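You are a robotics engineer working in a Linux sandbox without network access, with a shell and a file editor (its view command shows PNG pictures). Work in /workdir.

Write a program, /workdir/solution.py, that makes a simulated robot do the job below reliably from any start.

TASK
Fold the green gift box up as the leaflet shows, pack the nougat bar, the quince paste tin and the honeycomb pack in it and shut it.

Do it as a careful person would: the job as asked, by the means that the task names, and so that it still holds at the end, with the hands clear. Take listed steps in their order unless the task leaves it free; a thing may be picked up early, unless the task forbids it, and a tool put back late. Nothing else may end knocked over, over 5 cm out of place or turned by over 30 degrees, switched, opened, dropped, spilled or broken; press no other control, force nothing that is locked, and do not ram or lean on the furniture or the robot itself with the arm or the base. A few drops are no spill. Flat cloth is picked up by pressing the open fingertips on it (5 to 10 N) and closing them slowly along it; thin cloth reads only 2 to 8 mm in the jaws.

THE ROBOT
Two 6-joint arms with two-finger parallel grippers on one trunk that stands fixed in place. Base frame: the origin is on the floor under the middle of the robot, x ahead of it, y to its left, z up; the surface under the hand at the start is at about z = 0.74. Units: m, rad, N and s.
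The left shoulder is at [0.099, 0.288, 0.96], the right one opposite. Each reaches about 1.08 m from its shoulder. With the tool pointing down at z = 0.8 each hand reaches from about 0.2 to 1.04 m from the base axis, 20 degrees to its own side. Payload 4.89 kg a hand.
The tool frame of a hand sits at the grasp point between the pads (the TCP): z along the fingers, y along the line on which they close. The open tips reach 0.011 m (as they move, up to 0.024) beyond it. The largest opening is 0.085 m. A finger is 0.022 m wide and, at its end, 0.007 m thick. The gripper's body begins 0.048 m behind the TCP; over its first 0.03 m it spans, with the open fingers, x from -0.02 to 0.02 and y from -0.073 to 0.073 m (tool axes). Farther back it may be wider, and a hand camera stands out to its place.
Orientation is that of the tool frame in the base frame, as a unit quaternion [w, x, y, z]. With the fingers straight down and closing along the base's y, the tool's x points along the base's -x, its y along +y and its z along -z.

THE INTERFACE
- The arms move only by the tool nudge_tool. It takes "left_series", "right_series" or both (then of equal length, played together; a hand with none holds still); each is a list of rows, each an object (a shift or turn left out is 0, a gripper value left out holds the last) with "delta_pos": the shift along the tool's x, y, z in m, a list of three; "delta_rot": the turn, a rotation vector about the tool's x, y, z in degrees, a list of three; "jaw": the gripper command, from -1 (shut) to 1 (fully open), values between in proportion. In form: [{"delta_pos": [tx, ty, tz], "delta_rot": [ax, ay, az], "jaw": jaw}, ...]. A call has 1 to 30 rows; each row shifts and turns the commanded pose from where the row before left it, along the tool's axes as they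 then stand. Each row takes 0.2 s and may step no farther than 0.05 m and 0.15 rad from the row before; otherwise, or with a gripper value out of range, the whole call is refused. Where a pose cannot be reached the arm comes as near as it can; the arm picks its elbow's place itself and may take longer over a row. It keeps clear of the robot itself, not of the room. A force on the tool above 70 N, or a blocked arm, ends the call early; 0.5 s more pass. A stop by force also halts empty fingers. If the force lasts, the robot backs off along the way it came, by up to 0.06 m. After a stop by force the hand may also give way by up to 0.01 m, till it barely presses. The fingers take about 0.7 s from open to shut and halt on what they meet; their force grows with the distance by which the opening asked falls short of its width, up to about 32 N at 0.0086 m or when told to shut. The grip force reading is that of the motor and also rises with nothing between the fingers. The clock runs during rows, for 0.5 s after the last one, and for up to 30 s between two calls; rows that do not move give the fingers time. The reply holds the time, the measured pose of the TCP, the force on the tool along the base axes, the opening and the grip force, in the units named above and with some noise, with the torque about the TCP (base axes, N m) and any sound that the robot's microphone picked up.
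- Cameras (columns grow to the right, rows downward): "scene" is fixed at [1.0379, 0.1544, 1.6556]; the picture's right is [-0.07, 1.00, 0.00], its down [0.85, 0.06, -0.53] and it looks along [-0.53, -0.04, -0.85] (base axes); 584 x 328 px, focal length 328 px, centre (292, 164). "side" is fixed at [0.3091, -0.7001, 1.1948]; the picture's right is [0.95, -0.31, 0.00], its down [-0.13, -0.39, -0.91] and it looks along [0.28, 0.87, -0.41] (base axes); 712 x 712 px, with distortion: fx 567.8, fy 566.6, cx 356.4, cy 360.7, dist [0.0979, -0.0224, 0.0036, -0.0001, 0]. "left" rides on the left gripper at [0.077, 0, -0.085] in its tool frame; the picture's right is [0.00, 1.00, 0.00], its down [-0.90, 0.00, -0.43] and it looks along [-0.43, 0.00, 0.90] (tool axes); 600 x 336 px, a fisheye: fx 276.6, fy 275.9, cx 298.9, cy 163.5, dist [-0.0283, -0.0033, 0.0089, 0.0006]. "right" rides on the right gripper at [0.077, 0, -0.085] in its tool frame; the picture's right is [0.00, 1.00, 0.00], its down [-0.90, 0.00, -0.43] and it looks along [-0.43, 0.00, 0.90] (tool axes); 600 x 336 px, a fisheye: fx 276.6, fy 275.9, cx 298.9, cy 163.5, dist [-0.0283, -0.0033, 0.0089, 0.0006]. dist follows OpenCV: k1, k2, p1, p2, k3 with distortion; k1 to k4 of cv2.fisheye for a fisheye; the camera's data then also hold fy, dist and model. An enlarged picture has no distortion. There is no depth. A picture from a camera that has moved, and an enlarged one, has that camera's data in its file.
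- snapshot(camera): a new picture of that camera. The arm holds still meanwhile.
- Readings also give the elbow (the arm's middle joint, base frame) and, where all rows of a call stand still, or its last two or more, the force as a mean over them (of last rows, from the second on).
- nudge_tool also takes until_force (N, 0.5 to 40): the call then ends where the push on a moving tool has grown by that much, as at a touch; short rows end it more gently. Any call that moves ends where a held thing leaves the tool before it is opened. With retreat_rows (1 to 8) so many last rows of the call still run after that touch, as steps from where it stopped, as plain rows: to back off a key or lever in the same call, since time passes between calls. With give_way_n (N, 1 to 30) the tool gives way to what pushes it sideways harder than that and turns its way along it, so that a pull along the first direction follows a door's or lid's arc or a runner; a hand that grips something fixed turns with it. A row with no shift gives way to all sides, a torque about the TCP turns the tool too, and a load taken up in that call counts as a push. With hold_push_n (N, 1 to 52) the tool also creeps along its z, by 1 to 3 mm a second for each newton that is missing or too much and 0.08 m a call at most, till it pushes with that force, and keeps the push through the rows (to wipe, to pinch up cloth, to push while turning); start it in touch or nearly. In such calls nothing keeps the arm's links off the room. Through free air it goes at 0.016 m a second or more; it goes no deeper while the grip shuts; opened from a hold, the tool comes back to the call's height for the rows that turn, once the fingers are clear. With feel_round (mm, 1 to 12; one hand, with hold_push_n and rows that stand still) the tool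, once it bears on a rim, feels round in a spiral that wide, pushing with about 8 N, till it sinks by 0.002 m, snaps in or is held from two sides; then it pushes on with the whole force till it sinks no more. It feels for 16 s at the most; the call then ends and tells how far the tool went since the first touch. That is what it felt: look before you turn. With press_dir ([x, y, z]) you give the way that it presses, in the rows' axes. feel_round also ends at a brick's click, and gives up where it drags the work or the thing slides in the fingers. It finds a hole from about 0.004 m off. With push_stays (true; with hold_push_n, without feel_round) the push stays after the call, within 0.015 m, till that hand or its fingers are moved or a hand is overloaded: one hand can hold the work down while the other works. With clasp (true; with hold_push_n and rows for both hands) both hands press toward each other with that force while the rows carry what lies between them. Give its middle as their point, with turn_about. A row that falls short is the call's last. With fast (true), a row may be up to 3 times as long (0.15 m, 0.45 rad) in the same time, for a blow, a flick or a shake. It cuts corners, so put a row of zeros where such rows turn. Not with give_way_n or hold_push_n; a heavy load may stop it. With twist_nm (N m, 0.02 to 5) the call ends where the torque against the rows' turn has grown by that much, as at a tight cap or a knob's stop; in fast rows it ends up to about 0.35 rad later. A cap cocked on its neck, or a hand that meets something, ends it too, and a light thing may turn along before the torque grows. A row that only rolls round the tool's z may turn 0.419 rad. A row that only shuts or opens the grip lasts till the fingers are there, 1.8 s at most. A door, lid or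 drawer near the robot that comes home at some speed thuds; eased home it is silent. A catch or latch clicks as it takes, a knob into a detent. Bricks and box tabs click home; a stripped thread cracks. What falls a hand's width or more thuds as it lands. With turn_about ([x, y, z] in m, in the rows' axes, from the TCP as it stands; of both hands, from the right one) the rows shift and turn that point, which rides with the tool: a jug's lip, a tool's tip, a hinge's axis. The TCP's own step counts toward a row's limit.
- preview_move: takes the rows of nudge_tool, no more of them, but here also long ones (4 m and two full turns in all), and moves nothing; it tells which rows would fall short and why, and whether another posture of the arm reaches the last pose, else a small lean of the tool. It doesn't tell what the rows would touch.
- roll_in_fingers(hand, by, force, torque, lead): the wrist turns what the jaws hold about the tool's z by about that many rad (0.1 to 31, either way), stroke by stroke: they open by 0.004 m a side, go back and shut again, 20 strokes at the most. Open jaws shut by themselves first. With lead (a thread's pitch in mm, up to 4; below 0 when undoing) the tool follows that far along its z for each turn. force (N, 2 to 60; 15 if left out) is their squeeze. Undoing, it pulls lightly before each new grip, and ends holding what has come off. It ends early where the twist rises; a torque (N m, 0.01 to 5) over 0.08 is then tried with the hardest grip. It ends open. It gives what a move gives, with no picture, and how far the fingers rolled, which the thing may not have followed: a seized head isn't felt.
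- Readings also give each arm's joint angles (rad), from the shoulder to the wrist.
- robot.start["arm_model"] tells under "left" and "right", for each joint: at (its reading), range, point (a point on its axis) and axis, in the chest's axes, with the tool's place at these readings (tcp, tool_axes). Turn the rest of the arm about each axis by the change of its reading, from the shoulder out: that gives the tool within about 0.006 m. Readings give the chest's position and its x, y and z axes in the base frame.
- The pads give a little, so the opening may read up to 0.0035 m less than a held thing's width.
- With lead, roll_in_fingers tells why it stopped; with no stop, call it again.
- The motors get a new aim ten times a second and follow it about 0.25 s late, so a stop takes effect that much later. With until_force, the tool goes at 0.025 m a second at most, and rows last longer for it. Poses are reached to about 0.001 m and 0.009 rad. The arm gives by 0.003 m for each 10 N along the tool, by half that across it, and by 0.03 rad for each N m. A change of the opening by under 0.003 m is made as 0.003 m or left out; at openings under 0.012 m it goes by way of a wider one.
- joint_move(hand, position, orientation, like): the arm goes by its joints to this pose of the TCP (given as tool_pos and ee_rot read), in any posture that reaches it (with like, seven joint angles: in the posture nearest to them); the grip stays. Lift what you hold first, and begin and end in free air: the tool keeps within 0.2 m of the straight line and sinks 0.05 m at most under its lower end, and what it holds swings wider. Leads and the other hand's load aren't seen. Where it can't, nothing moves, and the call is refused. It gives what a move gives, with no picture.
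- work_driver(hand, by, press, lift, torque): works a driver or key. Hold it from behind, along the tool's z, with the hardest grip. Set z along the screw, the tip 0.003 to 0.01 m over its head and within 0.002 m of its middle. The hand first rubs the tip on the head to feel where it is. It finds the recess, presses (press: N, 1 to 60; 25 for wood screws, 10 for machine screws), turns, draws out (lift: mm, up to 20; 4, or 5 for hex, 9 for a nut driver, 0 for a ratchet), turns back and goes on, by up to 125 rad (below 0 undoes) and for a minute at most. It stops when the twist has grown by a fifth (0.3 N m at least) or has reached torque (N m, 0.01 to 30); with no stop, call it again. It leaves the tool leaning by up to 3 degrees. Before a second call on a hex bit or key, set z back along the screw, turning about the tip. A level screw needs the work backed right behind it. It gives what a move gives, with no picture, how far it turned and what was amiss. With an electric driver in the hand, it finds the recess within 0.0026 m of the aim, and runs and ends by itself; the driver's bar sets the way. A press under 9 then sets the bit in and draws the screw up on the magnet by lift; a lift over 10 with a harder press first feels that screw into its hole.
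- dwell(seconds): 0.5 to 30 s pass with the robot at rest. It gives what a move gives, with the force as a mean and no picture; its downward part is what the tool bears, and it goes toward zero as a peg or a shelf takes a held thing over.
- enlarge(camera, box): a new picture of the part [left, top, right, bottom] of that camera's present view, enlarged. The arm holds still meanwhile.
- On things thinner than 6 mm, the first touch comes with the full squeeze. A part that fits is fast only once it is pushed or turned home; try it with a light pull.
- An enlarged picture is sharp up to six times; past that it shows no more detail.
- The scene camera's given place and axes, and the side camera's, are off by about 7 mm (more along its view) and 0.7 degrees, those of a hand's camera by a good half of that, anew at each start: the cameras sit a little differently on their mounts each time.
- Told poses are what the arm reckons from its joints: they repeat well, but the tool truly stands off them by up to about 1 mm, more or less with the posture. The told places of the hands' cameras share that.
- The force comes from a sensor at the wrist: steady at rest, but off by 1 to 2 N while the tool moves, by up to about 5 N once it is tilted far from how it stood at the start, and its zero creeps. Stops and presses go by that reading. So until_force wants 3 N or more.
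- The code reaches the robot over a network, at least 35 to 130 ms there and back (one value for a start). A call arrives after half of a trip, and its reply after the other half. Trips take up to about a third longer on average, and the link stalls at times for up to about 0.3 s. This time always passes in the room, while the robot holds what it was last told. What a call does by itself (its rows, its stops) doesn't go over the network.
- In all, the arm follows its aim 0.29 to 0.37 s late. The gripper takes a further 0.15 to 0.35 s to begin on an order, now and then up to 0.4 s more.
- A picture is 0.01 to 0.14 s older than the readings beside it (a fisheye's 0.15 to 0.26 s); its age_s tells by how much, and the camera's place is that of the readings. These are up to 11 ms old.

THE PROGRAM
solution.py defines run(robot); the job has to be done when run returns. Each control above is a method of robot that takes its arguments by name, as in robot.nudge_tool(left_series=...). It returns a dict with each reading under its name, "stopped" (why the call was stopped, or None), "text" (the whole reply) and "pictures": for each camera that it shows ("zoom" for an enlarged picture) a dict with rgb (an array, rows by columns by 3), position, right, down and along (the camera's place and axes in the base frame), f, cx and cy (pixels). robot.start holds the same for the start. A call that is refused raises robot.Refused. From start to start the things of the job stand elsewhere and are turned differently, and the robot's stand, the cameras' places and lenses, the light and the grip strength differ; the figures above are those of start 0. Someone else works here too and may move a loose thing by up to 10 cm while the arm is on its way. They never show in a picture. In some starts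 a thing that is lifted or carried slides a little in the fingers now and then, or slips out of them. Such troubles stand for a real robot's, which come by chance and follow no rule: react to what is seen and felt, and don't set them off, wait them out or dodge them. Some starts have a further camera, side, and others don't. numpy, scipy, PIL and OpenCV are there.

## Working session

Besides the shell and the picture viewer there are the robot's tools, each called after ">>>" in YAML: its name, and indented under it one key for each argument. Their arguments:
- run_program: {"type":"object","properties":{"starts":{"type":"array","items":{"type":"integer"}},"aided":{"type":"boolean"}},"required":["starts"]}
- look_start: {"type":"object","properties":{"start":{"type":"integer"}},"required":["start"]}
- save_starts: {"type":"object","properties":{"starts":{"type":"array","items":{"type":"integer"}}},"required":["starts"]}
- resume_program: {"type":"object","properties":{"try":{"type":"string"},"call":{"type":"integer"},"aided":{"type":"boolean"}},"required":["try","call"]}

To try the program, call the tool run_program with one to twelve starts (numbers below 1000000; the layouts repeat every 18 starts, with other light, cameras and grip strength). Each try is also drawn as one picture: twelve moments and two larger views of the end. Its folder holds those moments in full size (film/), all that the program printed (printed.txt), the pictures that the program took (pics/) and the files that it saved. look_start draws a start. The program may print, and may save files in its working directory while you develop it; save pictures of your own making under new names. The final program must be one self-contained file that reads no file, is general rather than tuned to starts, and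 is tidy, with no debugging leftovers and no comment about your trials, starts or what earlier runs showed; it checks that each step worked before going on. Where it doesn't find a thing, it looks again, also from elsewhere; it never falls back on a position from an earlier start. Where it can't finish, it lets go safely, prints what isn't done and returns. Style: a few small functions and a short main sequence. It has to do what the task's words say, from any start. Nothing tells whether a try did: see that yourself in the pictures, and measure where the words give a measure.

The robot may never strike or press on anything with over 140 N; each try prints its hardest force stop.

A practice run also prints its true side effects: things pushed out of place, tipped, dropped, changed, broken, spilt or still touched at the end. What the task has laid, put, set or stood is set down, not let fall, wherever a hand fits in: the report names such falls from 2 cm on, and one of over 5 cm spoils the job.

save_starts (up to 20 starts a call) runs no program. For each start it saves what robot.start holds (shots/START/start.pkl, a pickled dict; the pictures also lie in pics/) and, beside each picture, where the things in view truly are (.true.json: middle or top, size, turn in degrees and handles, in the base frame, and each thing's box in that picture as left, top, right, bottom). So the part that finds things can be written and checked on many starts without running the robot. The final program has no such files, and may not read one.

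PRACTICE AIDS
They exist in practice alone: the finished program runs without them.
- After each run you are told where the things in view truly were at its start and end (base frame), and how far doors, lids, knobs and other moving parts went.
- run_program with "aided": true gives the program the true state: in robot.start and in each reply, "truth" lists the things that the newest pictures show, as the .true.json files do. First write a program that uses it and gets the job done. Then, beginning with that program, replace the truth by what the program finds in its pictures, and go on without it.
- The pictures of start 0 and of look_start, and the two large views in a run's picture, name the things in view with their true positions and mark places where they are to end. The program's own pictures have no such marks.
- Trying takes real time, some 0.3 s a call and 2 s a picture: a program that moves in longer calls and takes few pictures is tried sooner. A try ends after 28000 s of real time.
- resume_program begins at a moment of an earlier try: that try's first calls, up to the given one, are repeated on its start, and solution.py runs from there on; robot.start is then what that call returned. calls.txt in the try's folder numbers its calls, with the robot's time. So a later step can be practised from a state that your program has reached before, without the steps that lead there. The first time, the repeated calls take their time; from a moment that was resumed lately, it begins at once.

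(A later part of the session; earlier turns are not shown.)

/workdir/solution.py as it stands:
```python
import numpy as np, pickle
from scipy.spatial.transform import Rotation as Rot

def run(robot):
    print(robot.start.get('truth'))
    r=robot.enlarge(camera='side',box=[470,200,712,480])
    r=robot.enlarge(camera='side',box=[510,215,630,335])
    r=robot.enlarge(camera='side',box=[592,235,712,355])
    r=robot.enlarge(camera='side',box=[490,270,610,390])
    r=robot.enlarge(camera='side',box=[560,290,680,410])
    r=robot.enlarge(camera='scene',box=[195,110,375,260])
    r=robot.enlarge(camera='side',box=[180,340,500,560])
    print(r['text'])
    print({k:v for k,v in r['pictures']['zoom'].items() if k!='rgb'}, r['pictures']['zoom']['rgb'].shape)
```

>>> run_program:
  starts: [0]
  aided: true

```text
start 0: the program ran to its end; ended at 1 s after 7 calls; force stops 0; side effects: none; picture: runs/002_start0/film.png
truly, at the start (base frame, m): green gift box middle [0.45, 0.082, 0.741], turned -84.0 degrees; nougat bar middle [0.539, -0.22, 0.749], turned 166.0 degrees; green gift box inside top [0.454, 0.083, 0.743], turned -84.0 degrees; quince paste tin middle [0.46, 0.486, 0.749], turned -146.0 degrees; honeycomb pack middle [0.398, 0.383, 0.749], turned -177.0 degrees; green gift box right back ear middle [0.561, -0.042, 0.741], turned to 0.0 degrees (shut 90.0, open 0.0); green gift box right outer wall middle [0.465, -0.058, 0.741], turned to 0.0 degrees (shut 90.0, open 0.0); green gift box right wall top middle [0.468, -0.094, 0.741], turned to 0.0 degrees (shut 90.0, open 0.0); green gift box right lid wing middle [0.66, -0.018, 0.741], turned to 0.0 degrees (shut 90.0, open 0.0); green gift box right inner wall middle [0.472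, -0.129, 0.741], turned to 0.0 degrees (shut 90.0, open 0.0); green gift box back wall middle [0.549, 0.092, 0.741], turned to -0.0 degrees (shut 90.0, open 0.0); green gift box lid middle [0.646, 0.102, 0.741], turned to -0.0 degrees (shut 90.0, open 0.0); green gift box right front ear middle [0.367, -0.062, 0.741], turned to -0.0 degrees (shut 90.0, open 0.0); green gift box left lid wing middle [0.635, 0.223, 0.741], turned to 0.0 degrees (shut 90.0, open 0.0); green gift box left back ear middle [0.534, 0.226, 0.741], turned to 0.0 degrees (shut 90.0, open 0.0); green gift box left inner wall middle [0.429, 0.293, 0.741], turned to 0.0 degrees (shut 90.0, open 0.0)
truly, at the end (base frame, m): green gift box middle [0.45, 0.082, 0.741], turned -84.0 degrees; nougat bar middle [0.539, -0.22, 0.749], turned 166.0 degrees; green gift box inside top [0.454, 0.083, 0.743], turned -84.0 degrees; quince paste tin middle [0.46, 0.486, 0.749], turned -146.0 degrees; honeycomb pack middle [0.398, 0.383, 0.749], turned -177.0 degrees; green gift box right back ear middle [0.561, -0.042, 0.741], turned to 0.0 degrees (shut 90.0, open 0.0); green gift box right outer wall middle [0.465, -0.058, 0.741], turned to 0.0 degrees (shut 90.0, open 0.0); green gift box right wall top middle [0.468, -0.094, 0.741], turned to 0.0 degrees (shut 90.0, open 0.0); green gift box right lid wing middle [0.66, -0.018, 0.741], turned to 0.0 degrees (shut 90.0, open 0.0); green gift box right inner wall middle [0.472, -0.129, 0.741], turned to 0.0 degrees (shut 90.0, open 0.0); green gift box back wall middle [0.549, 0.092, 0.741], turned to -0.0 degrees (shut 90.0, open 0.0); green gift box lid middle [0.646, 0.102, 0.741], turned to -0.0 degrees (shut 90.0, open 0.0); green gift box right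 front ear middle [0.367, -0.062, 0.741], turned to -0.0 degrees (shut 90.0, open 0.0); green gift box left lid wing middle [0.635, 0.223, 0.741], turned to 0.0 degrees (shut 90.0, open 0.0); green gift box left back ear middle [0.534, 0.226, 0.741], turned to 0.0 degrees (shut 90.0, open 0.0); green gift box left inner wall middle [0.429, 0.293, 0.741], turned to 0.0 degrees (shut 90.0, open 0.0)
truly, parts that move: green gift box right back ear turns from 90 (shut) to 0 (open) degrees: 0 at the start, 0 to 0 on the way, 0 at the end; green gift box right outer wall turns from 90 (shut) to 0 (open) degrees: 0 at the start, 0 to 0 on the way, 0 at the end; green gift box right wall top turns from 90 (shut) to 0 (open) degrees: 0 at the start, 0 to 0 on the way, 0 at the end; green gift box right lid wing turns from 90 (shut) to 0 (open) degrees: 0 at the start, 0 to 0 on the way, 0 at the end; green gift box right inner wall turns from 90 (shut) to 0 (open) degrees: 0 at the start, 0 to 0 on the way, 0 at the end; green gift box back wall turns from 90 (shut) to 0 (open) degrees: -0 at the start, -0 to -0 on the way, -0 at the end; green gift box lid turns from 90 (shut) to 0 (open) degrees: -0 at the start, -0 to -0 on the way, -0 at the end; green gift box right front ear turns from 90 (shut) to 0 (open) degrees: -0 at the start, -0 to -0 on the way, -0 at the end
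0], 'pivot': [0.56, -0.012, 0.741], 'now': 0.0, 'shut_open': [90.0, 0.0]}, {'name': 'green gift box right outer wall', 'centre': [0.465, -0.058, 0.741], 'moves': 'turns', 'axis': [-0.99, -0.1, 0.0], 'pivot': [0.461, -0.026, 0.741], 'now': 0.0, 'shut_open': [90.0, 0.0]}, {'name': 'green gift box right wall top', 'centre': [0.468, -0.094, 0.741], 'moves': 'turns', 'axis': [-0.99, -0.1, 0.0], 'pivot': [0.468, -0.09, 0.741], 'now': 0.0, 'shut_open': [90.0, 0.0]}, {'name': 'green gift box right lid wing', 'centre': [0.66, -0.018, 0.741], 'handles': [[0.676, -0.04, 0.741]], 'moves': 'turns', 'axis': [-0.99, -0.1, 0.0], 'pivot': [0.654, 0.006, 0.741], 'now': 0.0, 'shut_open': [90.0, 0.0]}, {'name': 'green gift box right inner wall', 'centre': [0.472, -0.129, 0.741], 'handles': [[0.474, -0.153, 0.741]], 'moves': 'turns', 'axis': [-0.99, -0.1, 0.0], 'pivot': [0.469, -0.097, 0.741], 'now': 0.0, 'shut_open': [90.0, 0.0]}, {'name': 'green gift box back wall', 'centre': [0.549, 0.092, 0.741], 'moves': 'turns', 'axis': [0.1, -0.99, 0.0], 'pivot': [0.517, 0.089, 0.741], 'now': -0.0, 'shut_open': [90.0, 0.0]}, {'name': 'green gift box lid', 'centre': [0.646, 0.102, 0.741], 'moves': 'turns', 'axis': [0.1, -0.99, 0.0], 'pivot': [0.581, 0.096, 0.741], 'now': -0.0, 'shut_open': [90.0, 0.0]}, {'name': 'green gift box right front ear', 'centre': [0.367, -0.062, 0.741], 'handles': [[0.373, -0.086, 0.741]], 'moves': 'turns', 'axis': [-0.99, -0.1, 0.0], 'pivot': [0.362, -0.032, 0.741], 'now': -0.0, 'shut_open': [90.0, 0.0]}, {'name': 'green gift box left lid wing', 'centre': [0.635, 0.223, 0.741], 'handles': [[0.647, 0.248, 0.741]], 'moves': 'turns', 'axis': [0.99, 0.1, 0.0], 'pivot': [0.634, 0.199, 0.741], 'now': 0.0, 'shut_open': [90.0, 0.0]}, {'name': 'green gift box left back ear', 'centre':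 [0.534, 0.226, 0.741], 'handles': [[0.527, 0.25, 0.741]], 'moves': 'turns', 'axis': [0.99, 0.1, 0.0], 'pivot': [0.539, 0.197, 0.741], 'now': 0.0, 'shut_open': [90.0, 0.0]}, {'name': 'green gift box left inner wall', 'centre': [0.429, 0.293, 0.741], 'handles': [[0.426, 0.317, 0.741]], 'moves': 'turns', 'axis': [0.99, 0.1, 0.0], 'pivot': [0.432, 0.261, 0.741], 'now': 0.0, 'shut_open': [90.0, 0.0]}]
2.24 times; it has an f, cx and cy of its own
{'position': array([ 0.3091, -0.7001,  1.1948]), 'right': array([ 0.951 , -0.3091,  0.    ]), 'down': array([-0.1269, -0.3906, -0.9118]), 'along': array([ 0.2818,  0.8671, -0.4107]), 'f': 1272.9, 'cx': 391.8, 'cy': 158.7, 'age_s': 0.036} (712, 712, 3)
```

```bash
cd /workdir; ls -R runs/002_start0; cat runs/002_start0/calls.txt
```

```text
runs/002_start0:
calls.txt
film
film.png
pics
printed.txt
solution.py

runs/002_start0/film:
00_0s.png
01_0s.png
02_0s.png
03_0s.png
04_0s.png
05_0s.png
06_1s.png
07_1s.png
08_1s.png
09_1s.png
10_1s.png
11_1s.png

runs/002_start0/pics:
000_left.json
000_left.png
000_right.json
000_right.png
000_scene.json
000_scene.png
000_side.json
000_side.png
001_zoom.json
001_zoom.png
002_zoom.json
002_zoom.png
003_zoom.json
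003_zoom.png
004_zoom.json
004_zoom.png
005_zoom.json
005_zoom.png
006_zoom.json
006_zoom.png
007_zoom.json
007_zoom.png
1 0.1 s enlarge
2 0.2 s enlarge
3 0.2 s enlarge
4 0.3 s enlarge
5 0.4 s enlarge
6 0.4 s enlarge
7 0.5 s enlarge
```

View /workdir/runs/002_start0/pics/001_zoom.png

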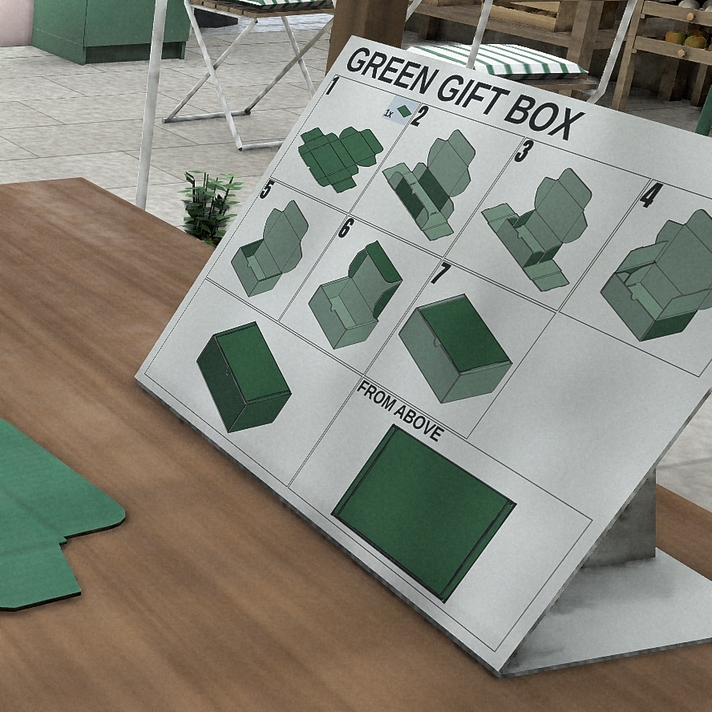

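View /workdir/runs/002_start0/pics/002_zoom.png

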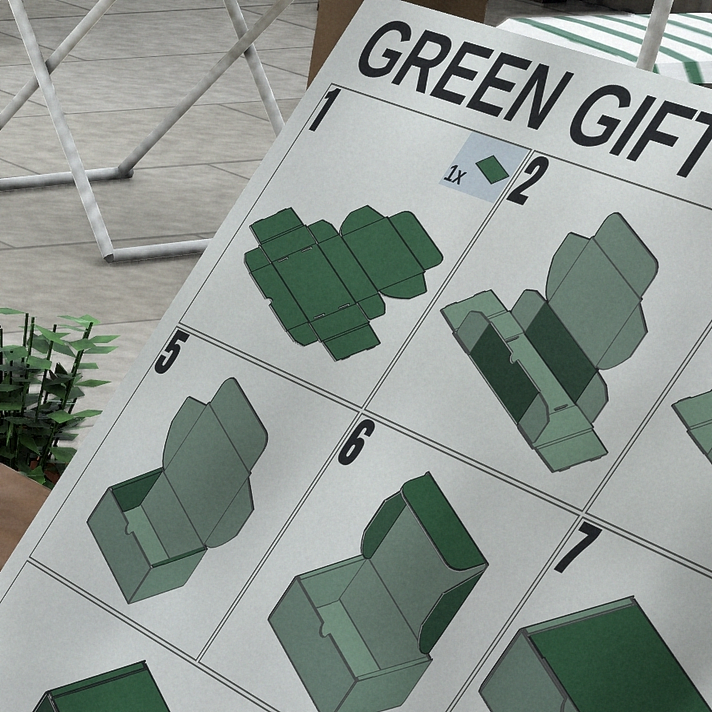

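View /workdir/runs/002_start0/pics/006_zoom.png

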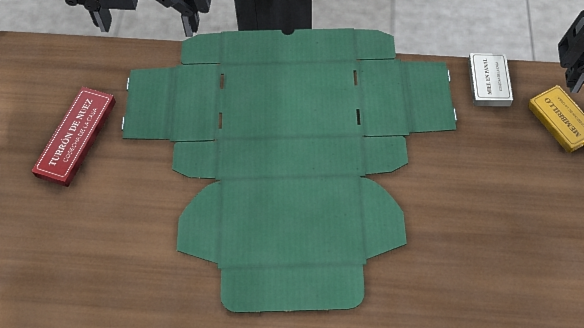

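View /workdir/runs/002_start0/pics/007_zoom.png

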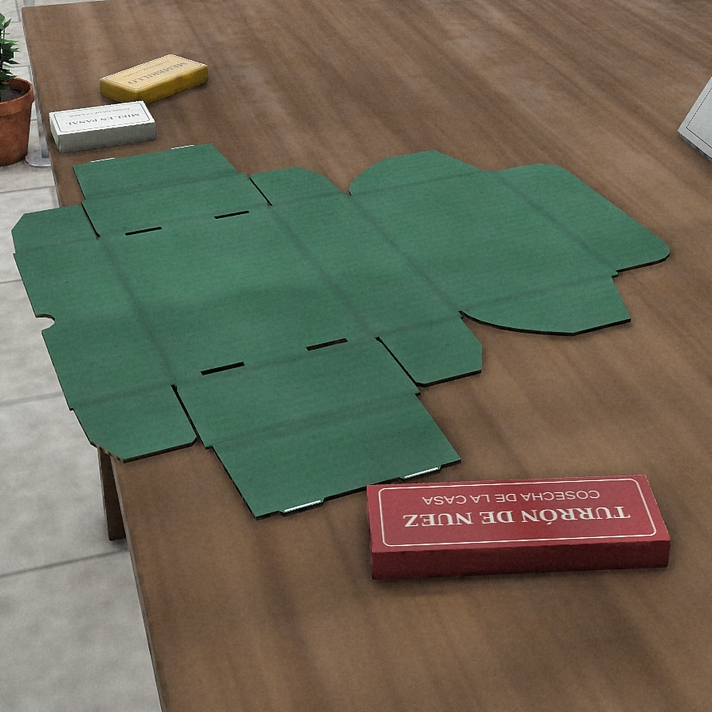

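```bash
mkdir -p /workdir/dev; cd /workdir; cat > dev/lib.py <<'E'
import numpy as np, pickle, json
from scipy.spatial.transform import Rotation as Rot, Slerp
np.set_printoptions(precision=4,suppress=True,linewidth=200)
def q2R(q): return Rot.from_quat([q[1],q[2],q[3],q[0]]).as_matrix()
def unit(v): v=np.array(v,float); return v/np.linalg.norm(v)
def frame(z,y):
    z=unit(z); y=np.array(y,float); y=unit(y-z*(y@z)); return np.column_stack([np.cross(y,z),y,z])
def rot(axis,deg): return Rot.from_rotvec(unit(axis)*np.radians(deg)).as_matrix()
DOWN=frame([0,0,-1],[0,1,0])
class Bot:
    def __init__(s,robot):
        s.r=robot; s.last=robot.start; s.cmd={}; s.n=0
        for h in('left','right'): s.sync(h)
    def meas(s,h): return np.array(s.last[h+'_tool_pos']),q2R(s.last[h+'_ee_rot'])
    def sync(s,h): s.cmd[h]=s.meas(h)
    def interp(s,a,b,n):
        rv=Rot.from_matrix(a[1].T@b[1]).as_rotvec()
        return [(a[0]+(b[0]-a[0])*k/n,a[1]@Rot.from_rotvec(rv*k/n).as_matrix()) for k in range(1,n+1)]
    def nrows(s,a,b,step,ang):
        return int(max(1,np.ceil(np.linalg.norm(b[0]-a[0])/step),np.ceil(Rot.from_matrix(a[1].T@b[1]).magnitude()/ang)))
    def play(s,paths,jaw={},**kw):
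        n=max(len(p) for p in paths.values())
        for i in range(0,n,30):
            a={}
            for h,p in paths.items():
                p=list(p)+[p[-1]]*(n-len(p)); cur=s.cmd[h]; rows=[]
                for q in p[i:i+30]:
                    row={'delta_pos':(cur[1].T@(q[0]-cur[0])).tolist(),'delta_rot':np.degrees(Rot.from_matrix(cur[1].T@q[1]).as_rotvec()).tolist()}
                    if h in jaw: row['jaw']=jaw[h]
                    rows.append(row); cur=q
                a[h+'_series']=rows; s.cmd[h]=cur
            s.last=s.r.nudge_tool(**a,**kw); s.n+=1
            if s.last['stopped']:
                print('STOP',s.last['stopped'])
                for h in paths: s.sync(h)
                break
        return s.last
    def go(s,step=0.04,ang=0.14,jaw={},hold=0,kw={},**t):
        t={h:(np.array(v[0],float),v[1]) for h,v in t.items()}
        n=max(s.nrows(s.cmd[h],t[h],step,ang) for h in t)
        return s.play({h:s.interp(s.cmd[h],t[h],n)+[t[h]]*hold for h in t},jaw,**kw)
    def show(s,h,tag=''):
        p,R=s.meas(h); c=s.cmd[h]
        print(tag,h,'p',p,'err',(p-c[0])*1000,'rerr',np.degrees(Rot.from_matrix(R@c[1].T).as_rotvec()).round(2),'F',s.last[h+'_force'],'w',s.last[h+'_width'],'t',s.last['t'])
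E
cat > dev/mk.sh <<'E'
#!/bin/bash
cd /workdir; cat "$@" > solution.py
E
chmod +x dev/mk.sh
cat > dev/e1.py <<'E'
def run(robot):
    b=Bot(robot)
    # camera looking straight down: tool tilted
    Rv=DOWN@rot([0,1,0],25.5)
    print(Rv@[-0.43,0,0.9])
    def campose(c,R): return (np.array(c)-R@[0.077,0,-0.085],R)
    r=b.go(right=campose([0.52,0.09,1.10],Rv),left=([0.55,0.5,1.1],DOWN)); b.show('right'); print(r['text']); print(list(r['pictures']))
    r=robot.snapshot(camera='right'); print(r['text'])
    r=robot.enlarge(camera='right',box=[150,0,450,336]); print(r['text'])
    for c in ([0.45,-0.06,0.95],[0.45,0.22,0.95],[0.66,0.1,0.95],[0.40,0.08,0.95]):
        b.go(right=campose(c,Rv),hold=1); b.show('right')
        r=robot.enlarge(camera='right',box=[100,0,500,336])
    Rl=DOWN@rot([0,1,0],-30)@rot([0,0,1],0)
    print(Rl@[-0.43,0,0.9])
    b.go(right=campose([0.62,0.05,1.1],Rl),hold=1); b.show('right')
    r=robot.snapshot(camera='right')
    r=robot.enlarge(camera='right',box=[150,0,450,336])
    r=robot.enlarge(camera='right',box=[190,60,410,220])
    r=robot.snapshot(camera='side')
E
dev/mk.sh dev/lib.py dev/e1.py
```

```text
(no output)
```

>>> run_program:
  starts: [0]

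```text
start 0: the program ran to its end; ended at 14 s after 16 calls; force stops 0; side effects: none; picture: runs/003_start0/film.png
truly, at the start (base frame, m): green gift box middle [0.45, 0.082, 0.741], turned -84.0 degrees; nougat bar middle [0.539, -0.22, 0.749], turned 166.0 degrees; green gift box inside top [0.454, 0.083, 0.743], turned -84.0 degrees; quince paste tin middle [0.46, 0.486, 0.749], turned -146.0 degrees; honeycomb pack middle [0.398, 0.383, 0.749], turned -177.0 degrees; green gift box right back ear middle [0.561, -0.042, 0.741], turned to 0.0 degrees (shut 90.0, open 0.0); green gift box right outer wall middle [0.465, -0.058, 0.741], turned to 0.0 degrees (shut 90.0, open 0.0); green gift box right wall top middle [0.468, -0.094, 0.741], turned to 0.0 degrees (shut 90.0, open 0.0); green gift box right lid wing middle [0.66, -0.018, 0.741], turned to 0.0 degrees (shut 90.0, open 0.0); green gift box right inner wall middle [0.472, -0.129, 0.741], turned to 0.0 degrees (shut 90.0, open 0.0); green gift box back wall middle [0.549, 0.092, 0.741], turned to -0.0 degrees (shut 90.0, open 0.0); green gift box lid middle [0.646, 0.102, 0.741], turned to -0.0 degrees (shut 90.0, open 0.0); green gift box right front ear middle [0.367, -0.062, 0.741], turned to -0.0 degrees (shut 90.0, open 0.0); green gift box left lid wing middle [0.635, 0.223, 0.741], turned to 0.0 degrees (shut 90.0, open 0.0); green gift box left back ear middle [0.534, 0.226, 0.741], turned to 0.0 degrees (shut 90.0, open 0.0); green gift box left inner wall middle [0.429, 0.293, 0.741], turned to 0.0 degrees (shut 90.0, open 0.0)
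truly, at the end (base frame, m): green gift box middle [0.45, 0.082, 0.741], turned -84.0 degrees; nougat bar middle [0.539, -0.22, 0.749], turned 166.0 degrees; green gift box inside top [0.454, 0.083, 0.743], turned -84.0 degrees; quince paste tin middle [0.46, 0.486, 0.749], turned -146.0 degrees; honeycomb pack middle [0.398, 0.383, 0.749], turned -177.0 degrees; green gift box tuck flap middle [0.739, 0.112, 0.741], turned to -0.0 degrees (shut 90.0, open 0.0); green gift box right lid wing middle [0.66, -0.018, 0.741], turned to 0.0 degrees (shut 90.0, open 0.0); green gift box lid middle [0.646, 0.102, 0.741], turned to -0.0 degrees (shut 90.0, open 0.0); leaflet middle [0.978, 0.014, 0.873], turned -93.0 degrees; green gift box back wall middle [0.549, 0.092, 0.741], turned to -0.0 degrees (shut 90.0, open 0.0); green gift box right back ear middle [0.561, -0.042, 0.741], turned to 0.0 degrees (shut 90.0, open 0.0); green gift box left lid wing middle [0.635, 0.223, 0.741], turned to 0.0 degrees (shut 90.0, open 0.0); green gift box left back ear middle [0.534, 0.226, 0.741], turned to 0.0 degrees (shut 90.0, open 0.0); green gift box left inner wall middle [0.429, 0.293, 0.741], turned to 0.0 degrees (shut 90.0, open 0.0); green gift box right outer wall middle [0.465, -0.058, 0.741], turned to 0.0 degrees (shut 90.0, open 0.0); green gift box right wall top middle [0.468, -0.094, 0.741], turned to 0.0 degrees (shut 90.0, open 0.0)
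truly, parts that move: green gift box right back ear turns from 90 (shut) to 0 (open) degrees: 0 at the start, 0 to 0 on the way, 0 at the end; green gift box right outer wall turns from 90 (shut) to 0 (open) degrees: 0 at the start, 0 to 0 on the way, 0 at the end; green gift box right wall top turns from 90 (shut) to 0 (open) degrees: 0 at the start, 0 to 0 on the way, 0 at the end; green gift box right lid wing turns from 90 (shut) to 0 (open) degrees: 0 at the start, 0 to 0 on the way, 0 at the end; green gift box right inner wall turns from 90 (shut) to 0 (open) degrees: 0 at the start, 0 to 0 on the way, 0 at the end; green gift box back wall turns from 90 (shut) to 0 (open) degrees: -0 at the start, -0 to -0 on the way, -0 at the end; green gift box lid turns from 90 (shut) to 0 (open) degrees: -0 at the start, -0 to -0 on the way, -0 at the end; green gift box right front ear turns from 90 (shut) to 0 (open) degrees: -0 at the start, -0 to -0 on the way, -0 at the end
[ 0.0007  0.     -0.9974]
 right p [0.5528 0.0905 0.9903] err [-0.1056  0.5     0.1691] rerr [-0.2  -0.21  0.16] F [-1.3, 1.8, 0.5] w 0.0853 t 1.7
t: 1.7
left_tool_pos: [0.5497, 0.5006, 1.1005]
left_ee_rot: [0.002, 0.0, 1.0, 0.0]
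left_force: [0.1, -0.3, 0.1]
left_torque: [0.05, 0.0, -0.01]
left_width: 0.0853
left_gripper_force: 0.0
left_joint angles: [-0.436, -0.03, 0.0, 1.709, 1.682, 1.569, -0.436]
left_elbow: [0.052, 0.408, 1.385]
right_tool_pos: [0.5528, 0.0905, 0.9903]
right_ee_rot: [-0.219, -0.001, 0.976, -0.002]
right_force: [-1.3, 1.8, 0.5]
right_torque: [-0.25, -0.25, 0.06]
right_width: 0.0853
right_gripper_force: 0.1
right_joint angles: [0.538, 0.752, 0.0, 0.88, 1.244, 1.354, 0.492]
right_elbow: [0.306, -0.2652, 1.2699]
left joints allow a turn about the tool's z of: [2.618, -3.491]
right joints allow a turn about the tool's z of: [2.443, -3.491]
chest position: [0.0001, 0.0001, 0.9599]
chest axes: [[1.0, 0.0002, 0.0], [-0.0002, 1.0, 0.0], [0.0, 0.0, 1.0]]
[]
taken
1.32 times; it has an f, cx and cy of its own
 right p [ 0.4832 -0.0594  0.8404] err [0.2944 0.6    0.2691] rerr [0.14 0.04 0.09] F [-1.7, 1.8, 1.3] w 0.0853 t 3.9
 right p [0.4824 0.2207 0.8404] err [-0.5056  0.7     0.2691] rerr [0.03 0.04 0.11] F [-1.6, 1.5, 0.7] w 0.0853 t 6.4
 right p [0.6935 0.1004 0.8403] err [0.5944 0.4    0.1691] rerr [0.14 0.04 0.09] F [-1.6, 1.6, 0.8] w 0.0853 t 8.8
 right p [0.4332 0.0804 0.8401] err [ 0.2944  0.4    -0.0309] rerr [0.03 0.04 0.11] F [-1.4, 1.2, 1.1] w 0.0853 t 11.1
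[ 0.8224  0.     -0.5644]
 right p [0.7297 0.05   1.0646] err [ 0.516   0.     -0.2878] rerr [0.05 0.09 0.25] F [2.2, -1.5, -1.1] w 0.0853 t 14.1
```

```bash
cd /workdir; ls runs/003_start0/pics; cat runs/003_start0/calls.txt
```

```text
000_left.json
000_left.png
000_right.json
000_right.png
000_scene.json
000_scene.png
000_side.json
000_side.png
002_right.json
002_right.png
003_zoom.json
003_zoom.png
005_zoom.json
005_zoom.png
008_zoom.json
008_zoom.png
010_zoom.json
010_zoom.png
012_zoom.json
012_zoom.png
015_right.json
015_right.png
016_zoom.json
016_zoom.png
017_zoom.json
017_zoom.png
018_side.json
018_side.png
1 1.7 s nudge_tool
2 1.7 s snapshot
3 1.8 s enlarge
4 3.9 s nudge_tool
5 3.9 s enlarge
6 6.4 s nudge_tool
7 6.5 s enlarge
8 8.8 s nudge_tool
9 8.8 s enlarge
10 11.1 s nudge_tool
11 11.2 s enlarge
12 14.1 s nudge_tool
13 14.2 s snapshot
14 14.2 s enlarge
15 14.3 s enlarge
16 14.4 s snapshot
```

View /workdir/runs/003_start0/film.png

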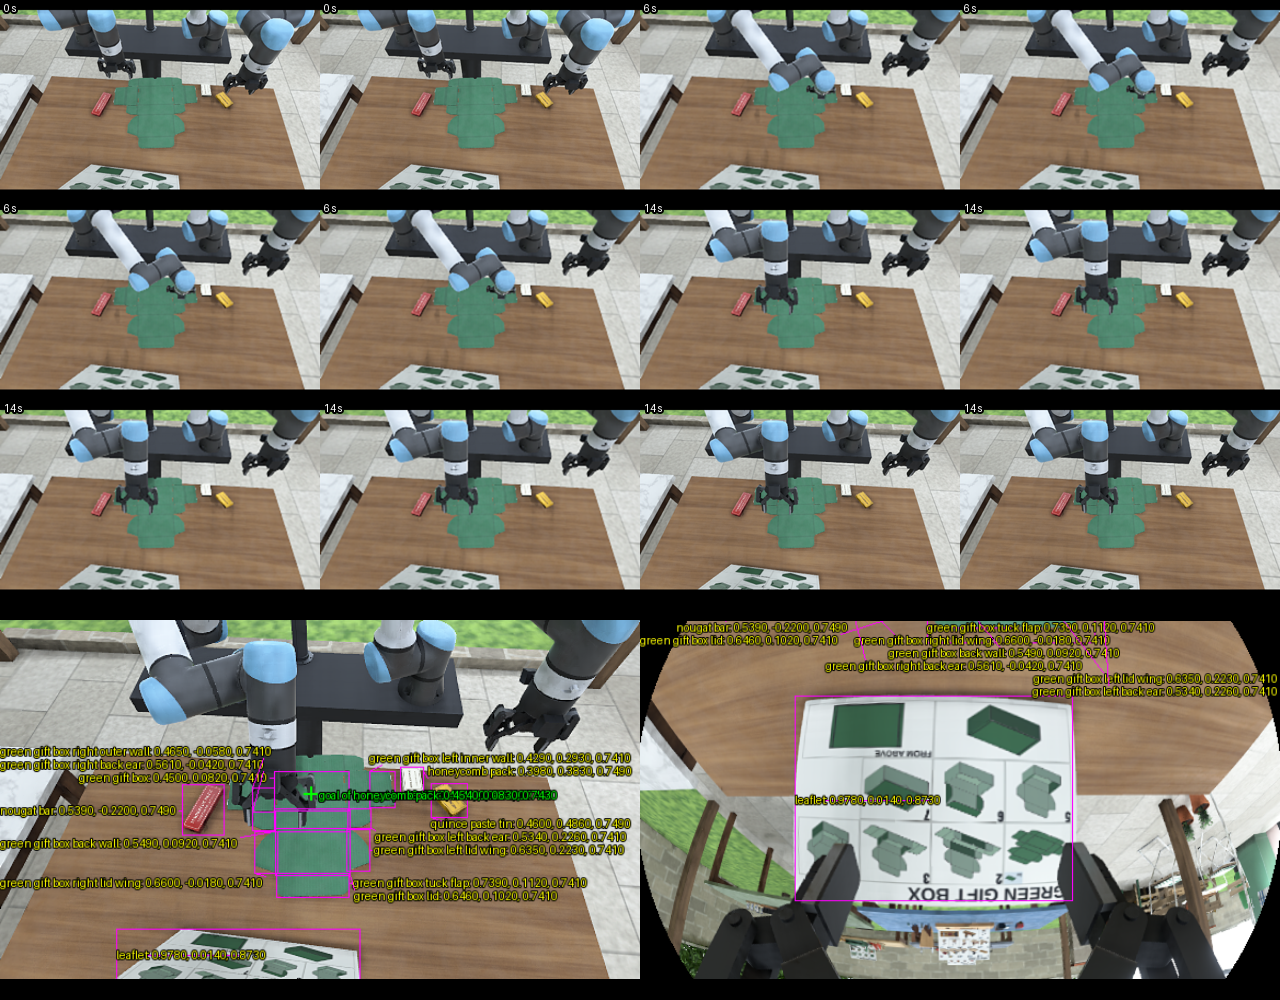

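```bash
cd /workdir; python3 -c "
import cv2,numpy as np
p='runs/003_start0/pics/'
a=cv2.imread(p+'017_zoom.png'); print(a.shape); a=cv2.resize(a[::-1,::-1],None,fx=2.5,fy=2.5,interpolation=cv2.INTER_CUBIC); cv2.imwrite('pics/leaf.png',a)
ims=[cv2.imread(p+n+'_zoom.png') for n in ['005','008','010','012']]
print([i.shape for i in ims])
cv2.imwrite('pics/close.png',cv2.resize(np.vstack([np.hstack(ims[:2]),np.hstack(ims[2:])]),None,fx=1.5,fy=1.5))
"; cat runs/003_start0/pics/005_zoom.json
```

```text
(600, 600, 3)
[(600, 600, 3), (600, 600, 3), (600, 600, 3), (600, 600, 3)]
{"position": [0.4503, -0.0597, 0.95], "right": [-0.0018, 1.0, 0.0003], "down": [1.0, 0.0018, -0.0004], "along": [-0.0004, 0.0003, -1.0], "f": 267.7, "cx": 297.1, "cy": 290.1, "age_s": 0.163}
```

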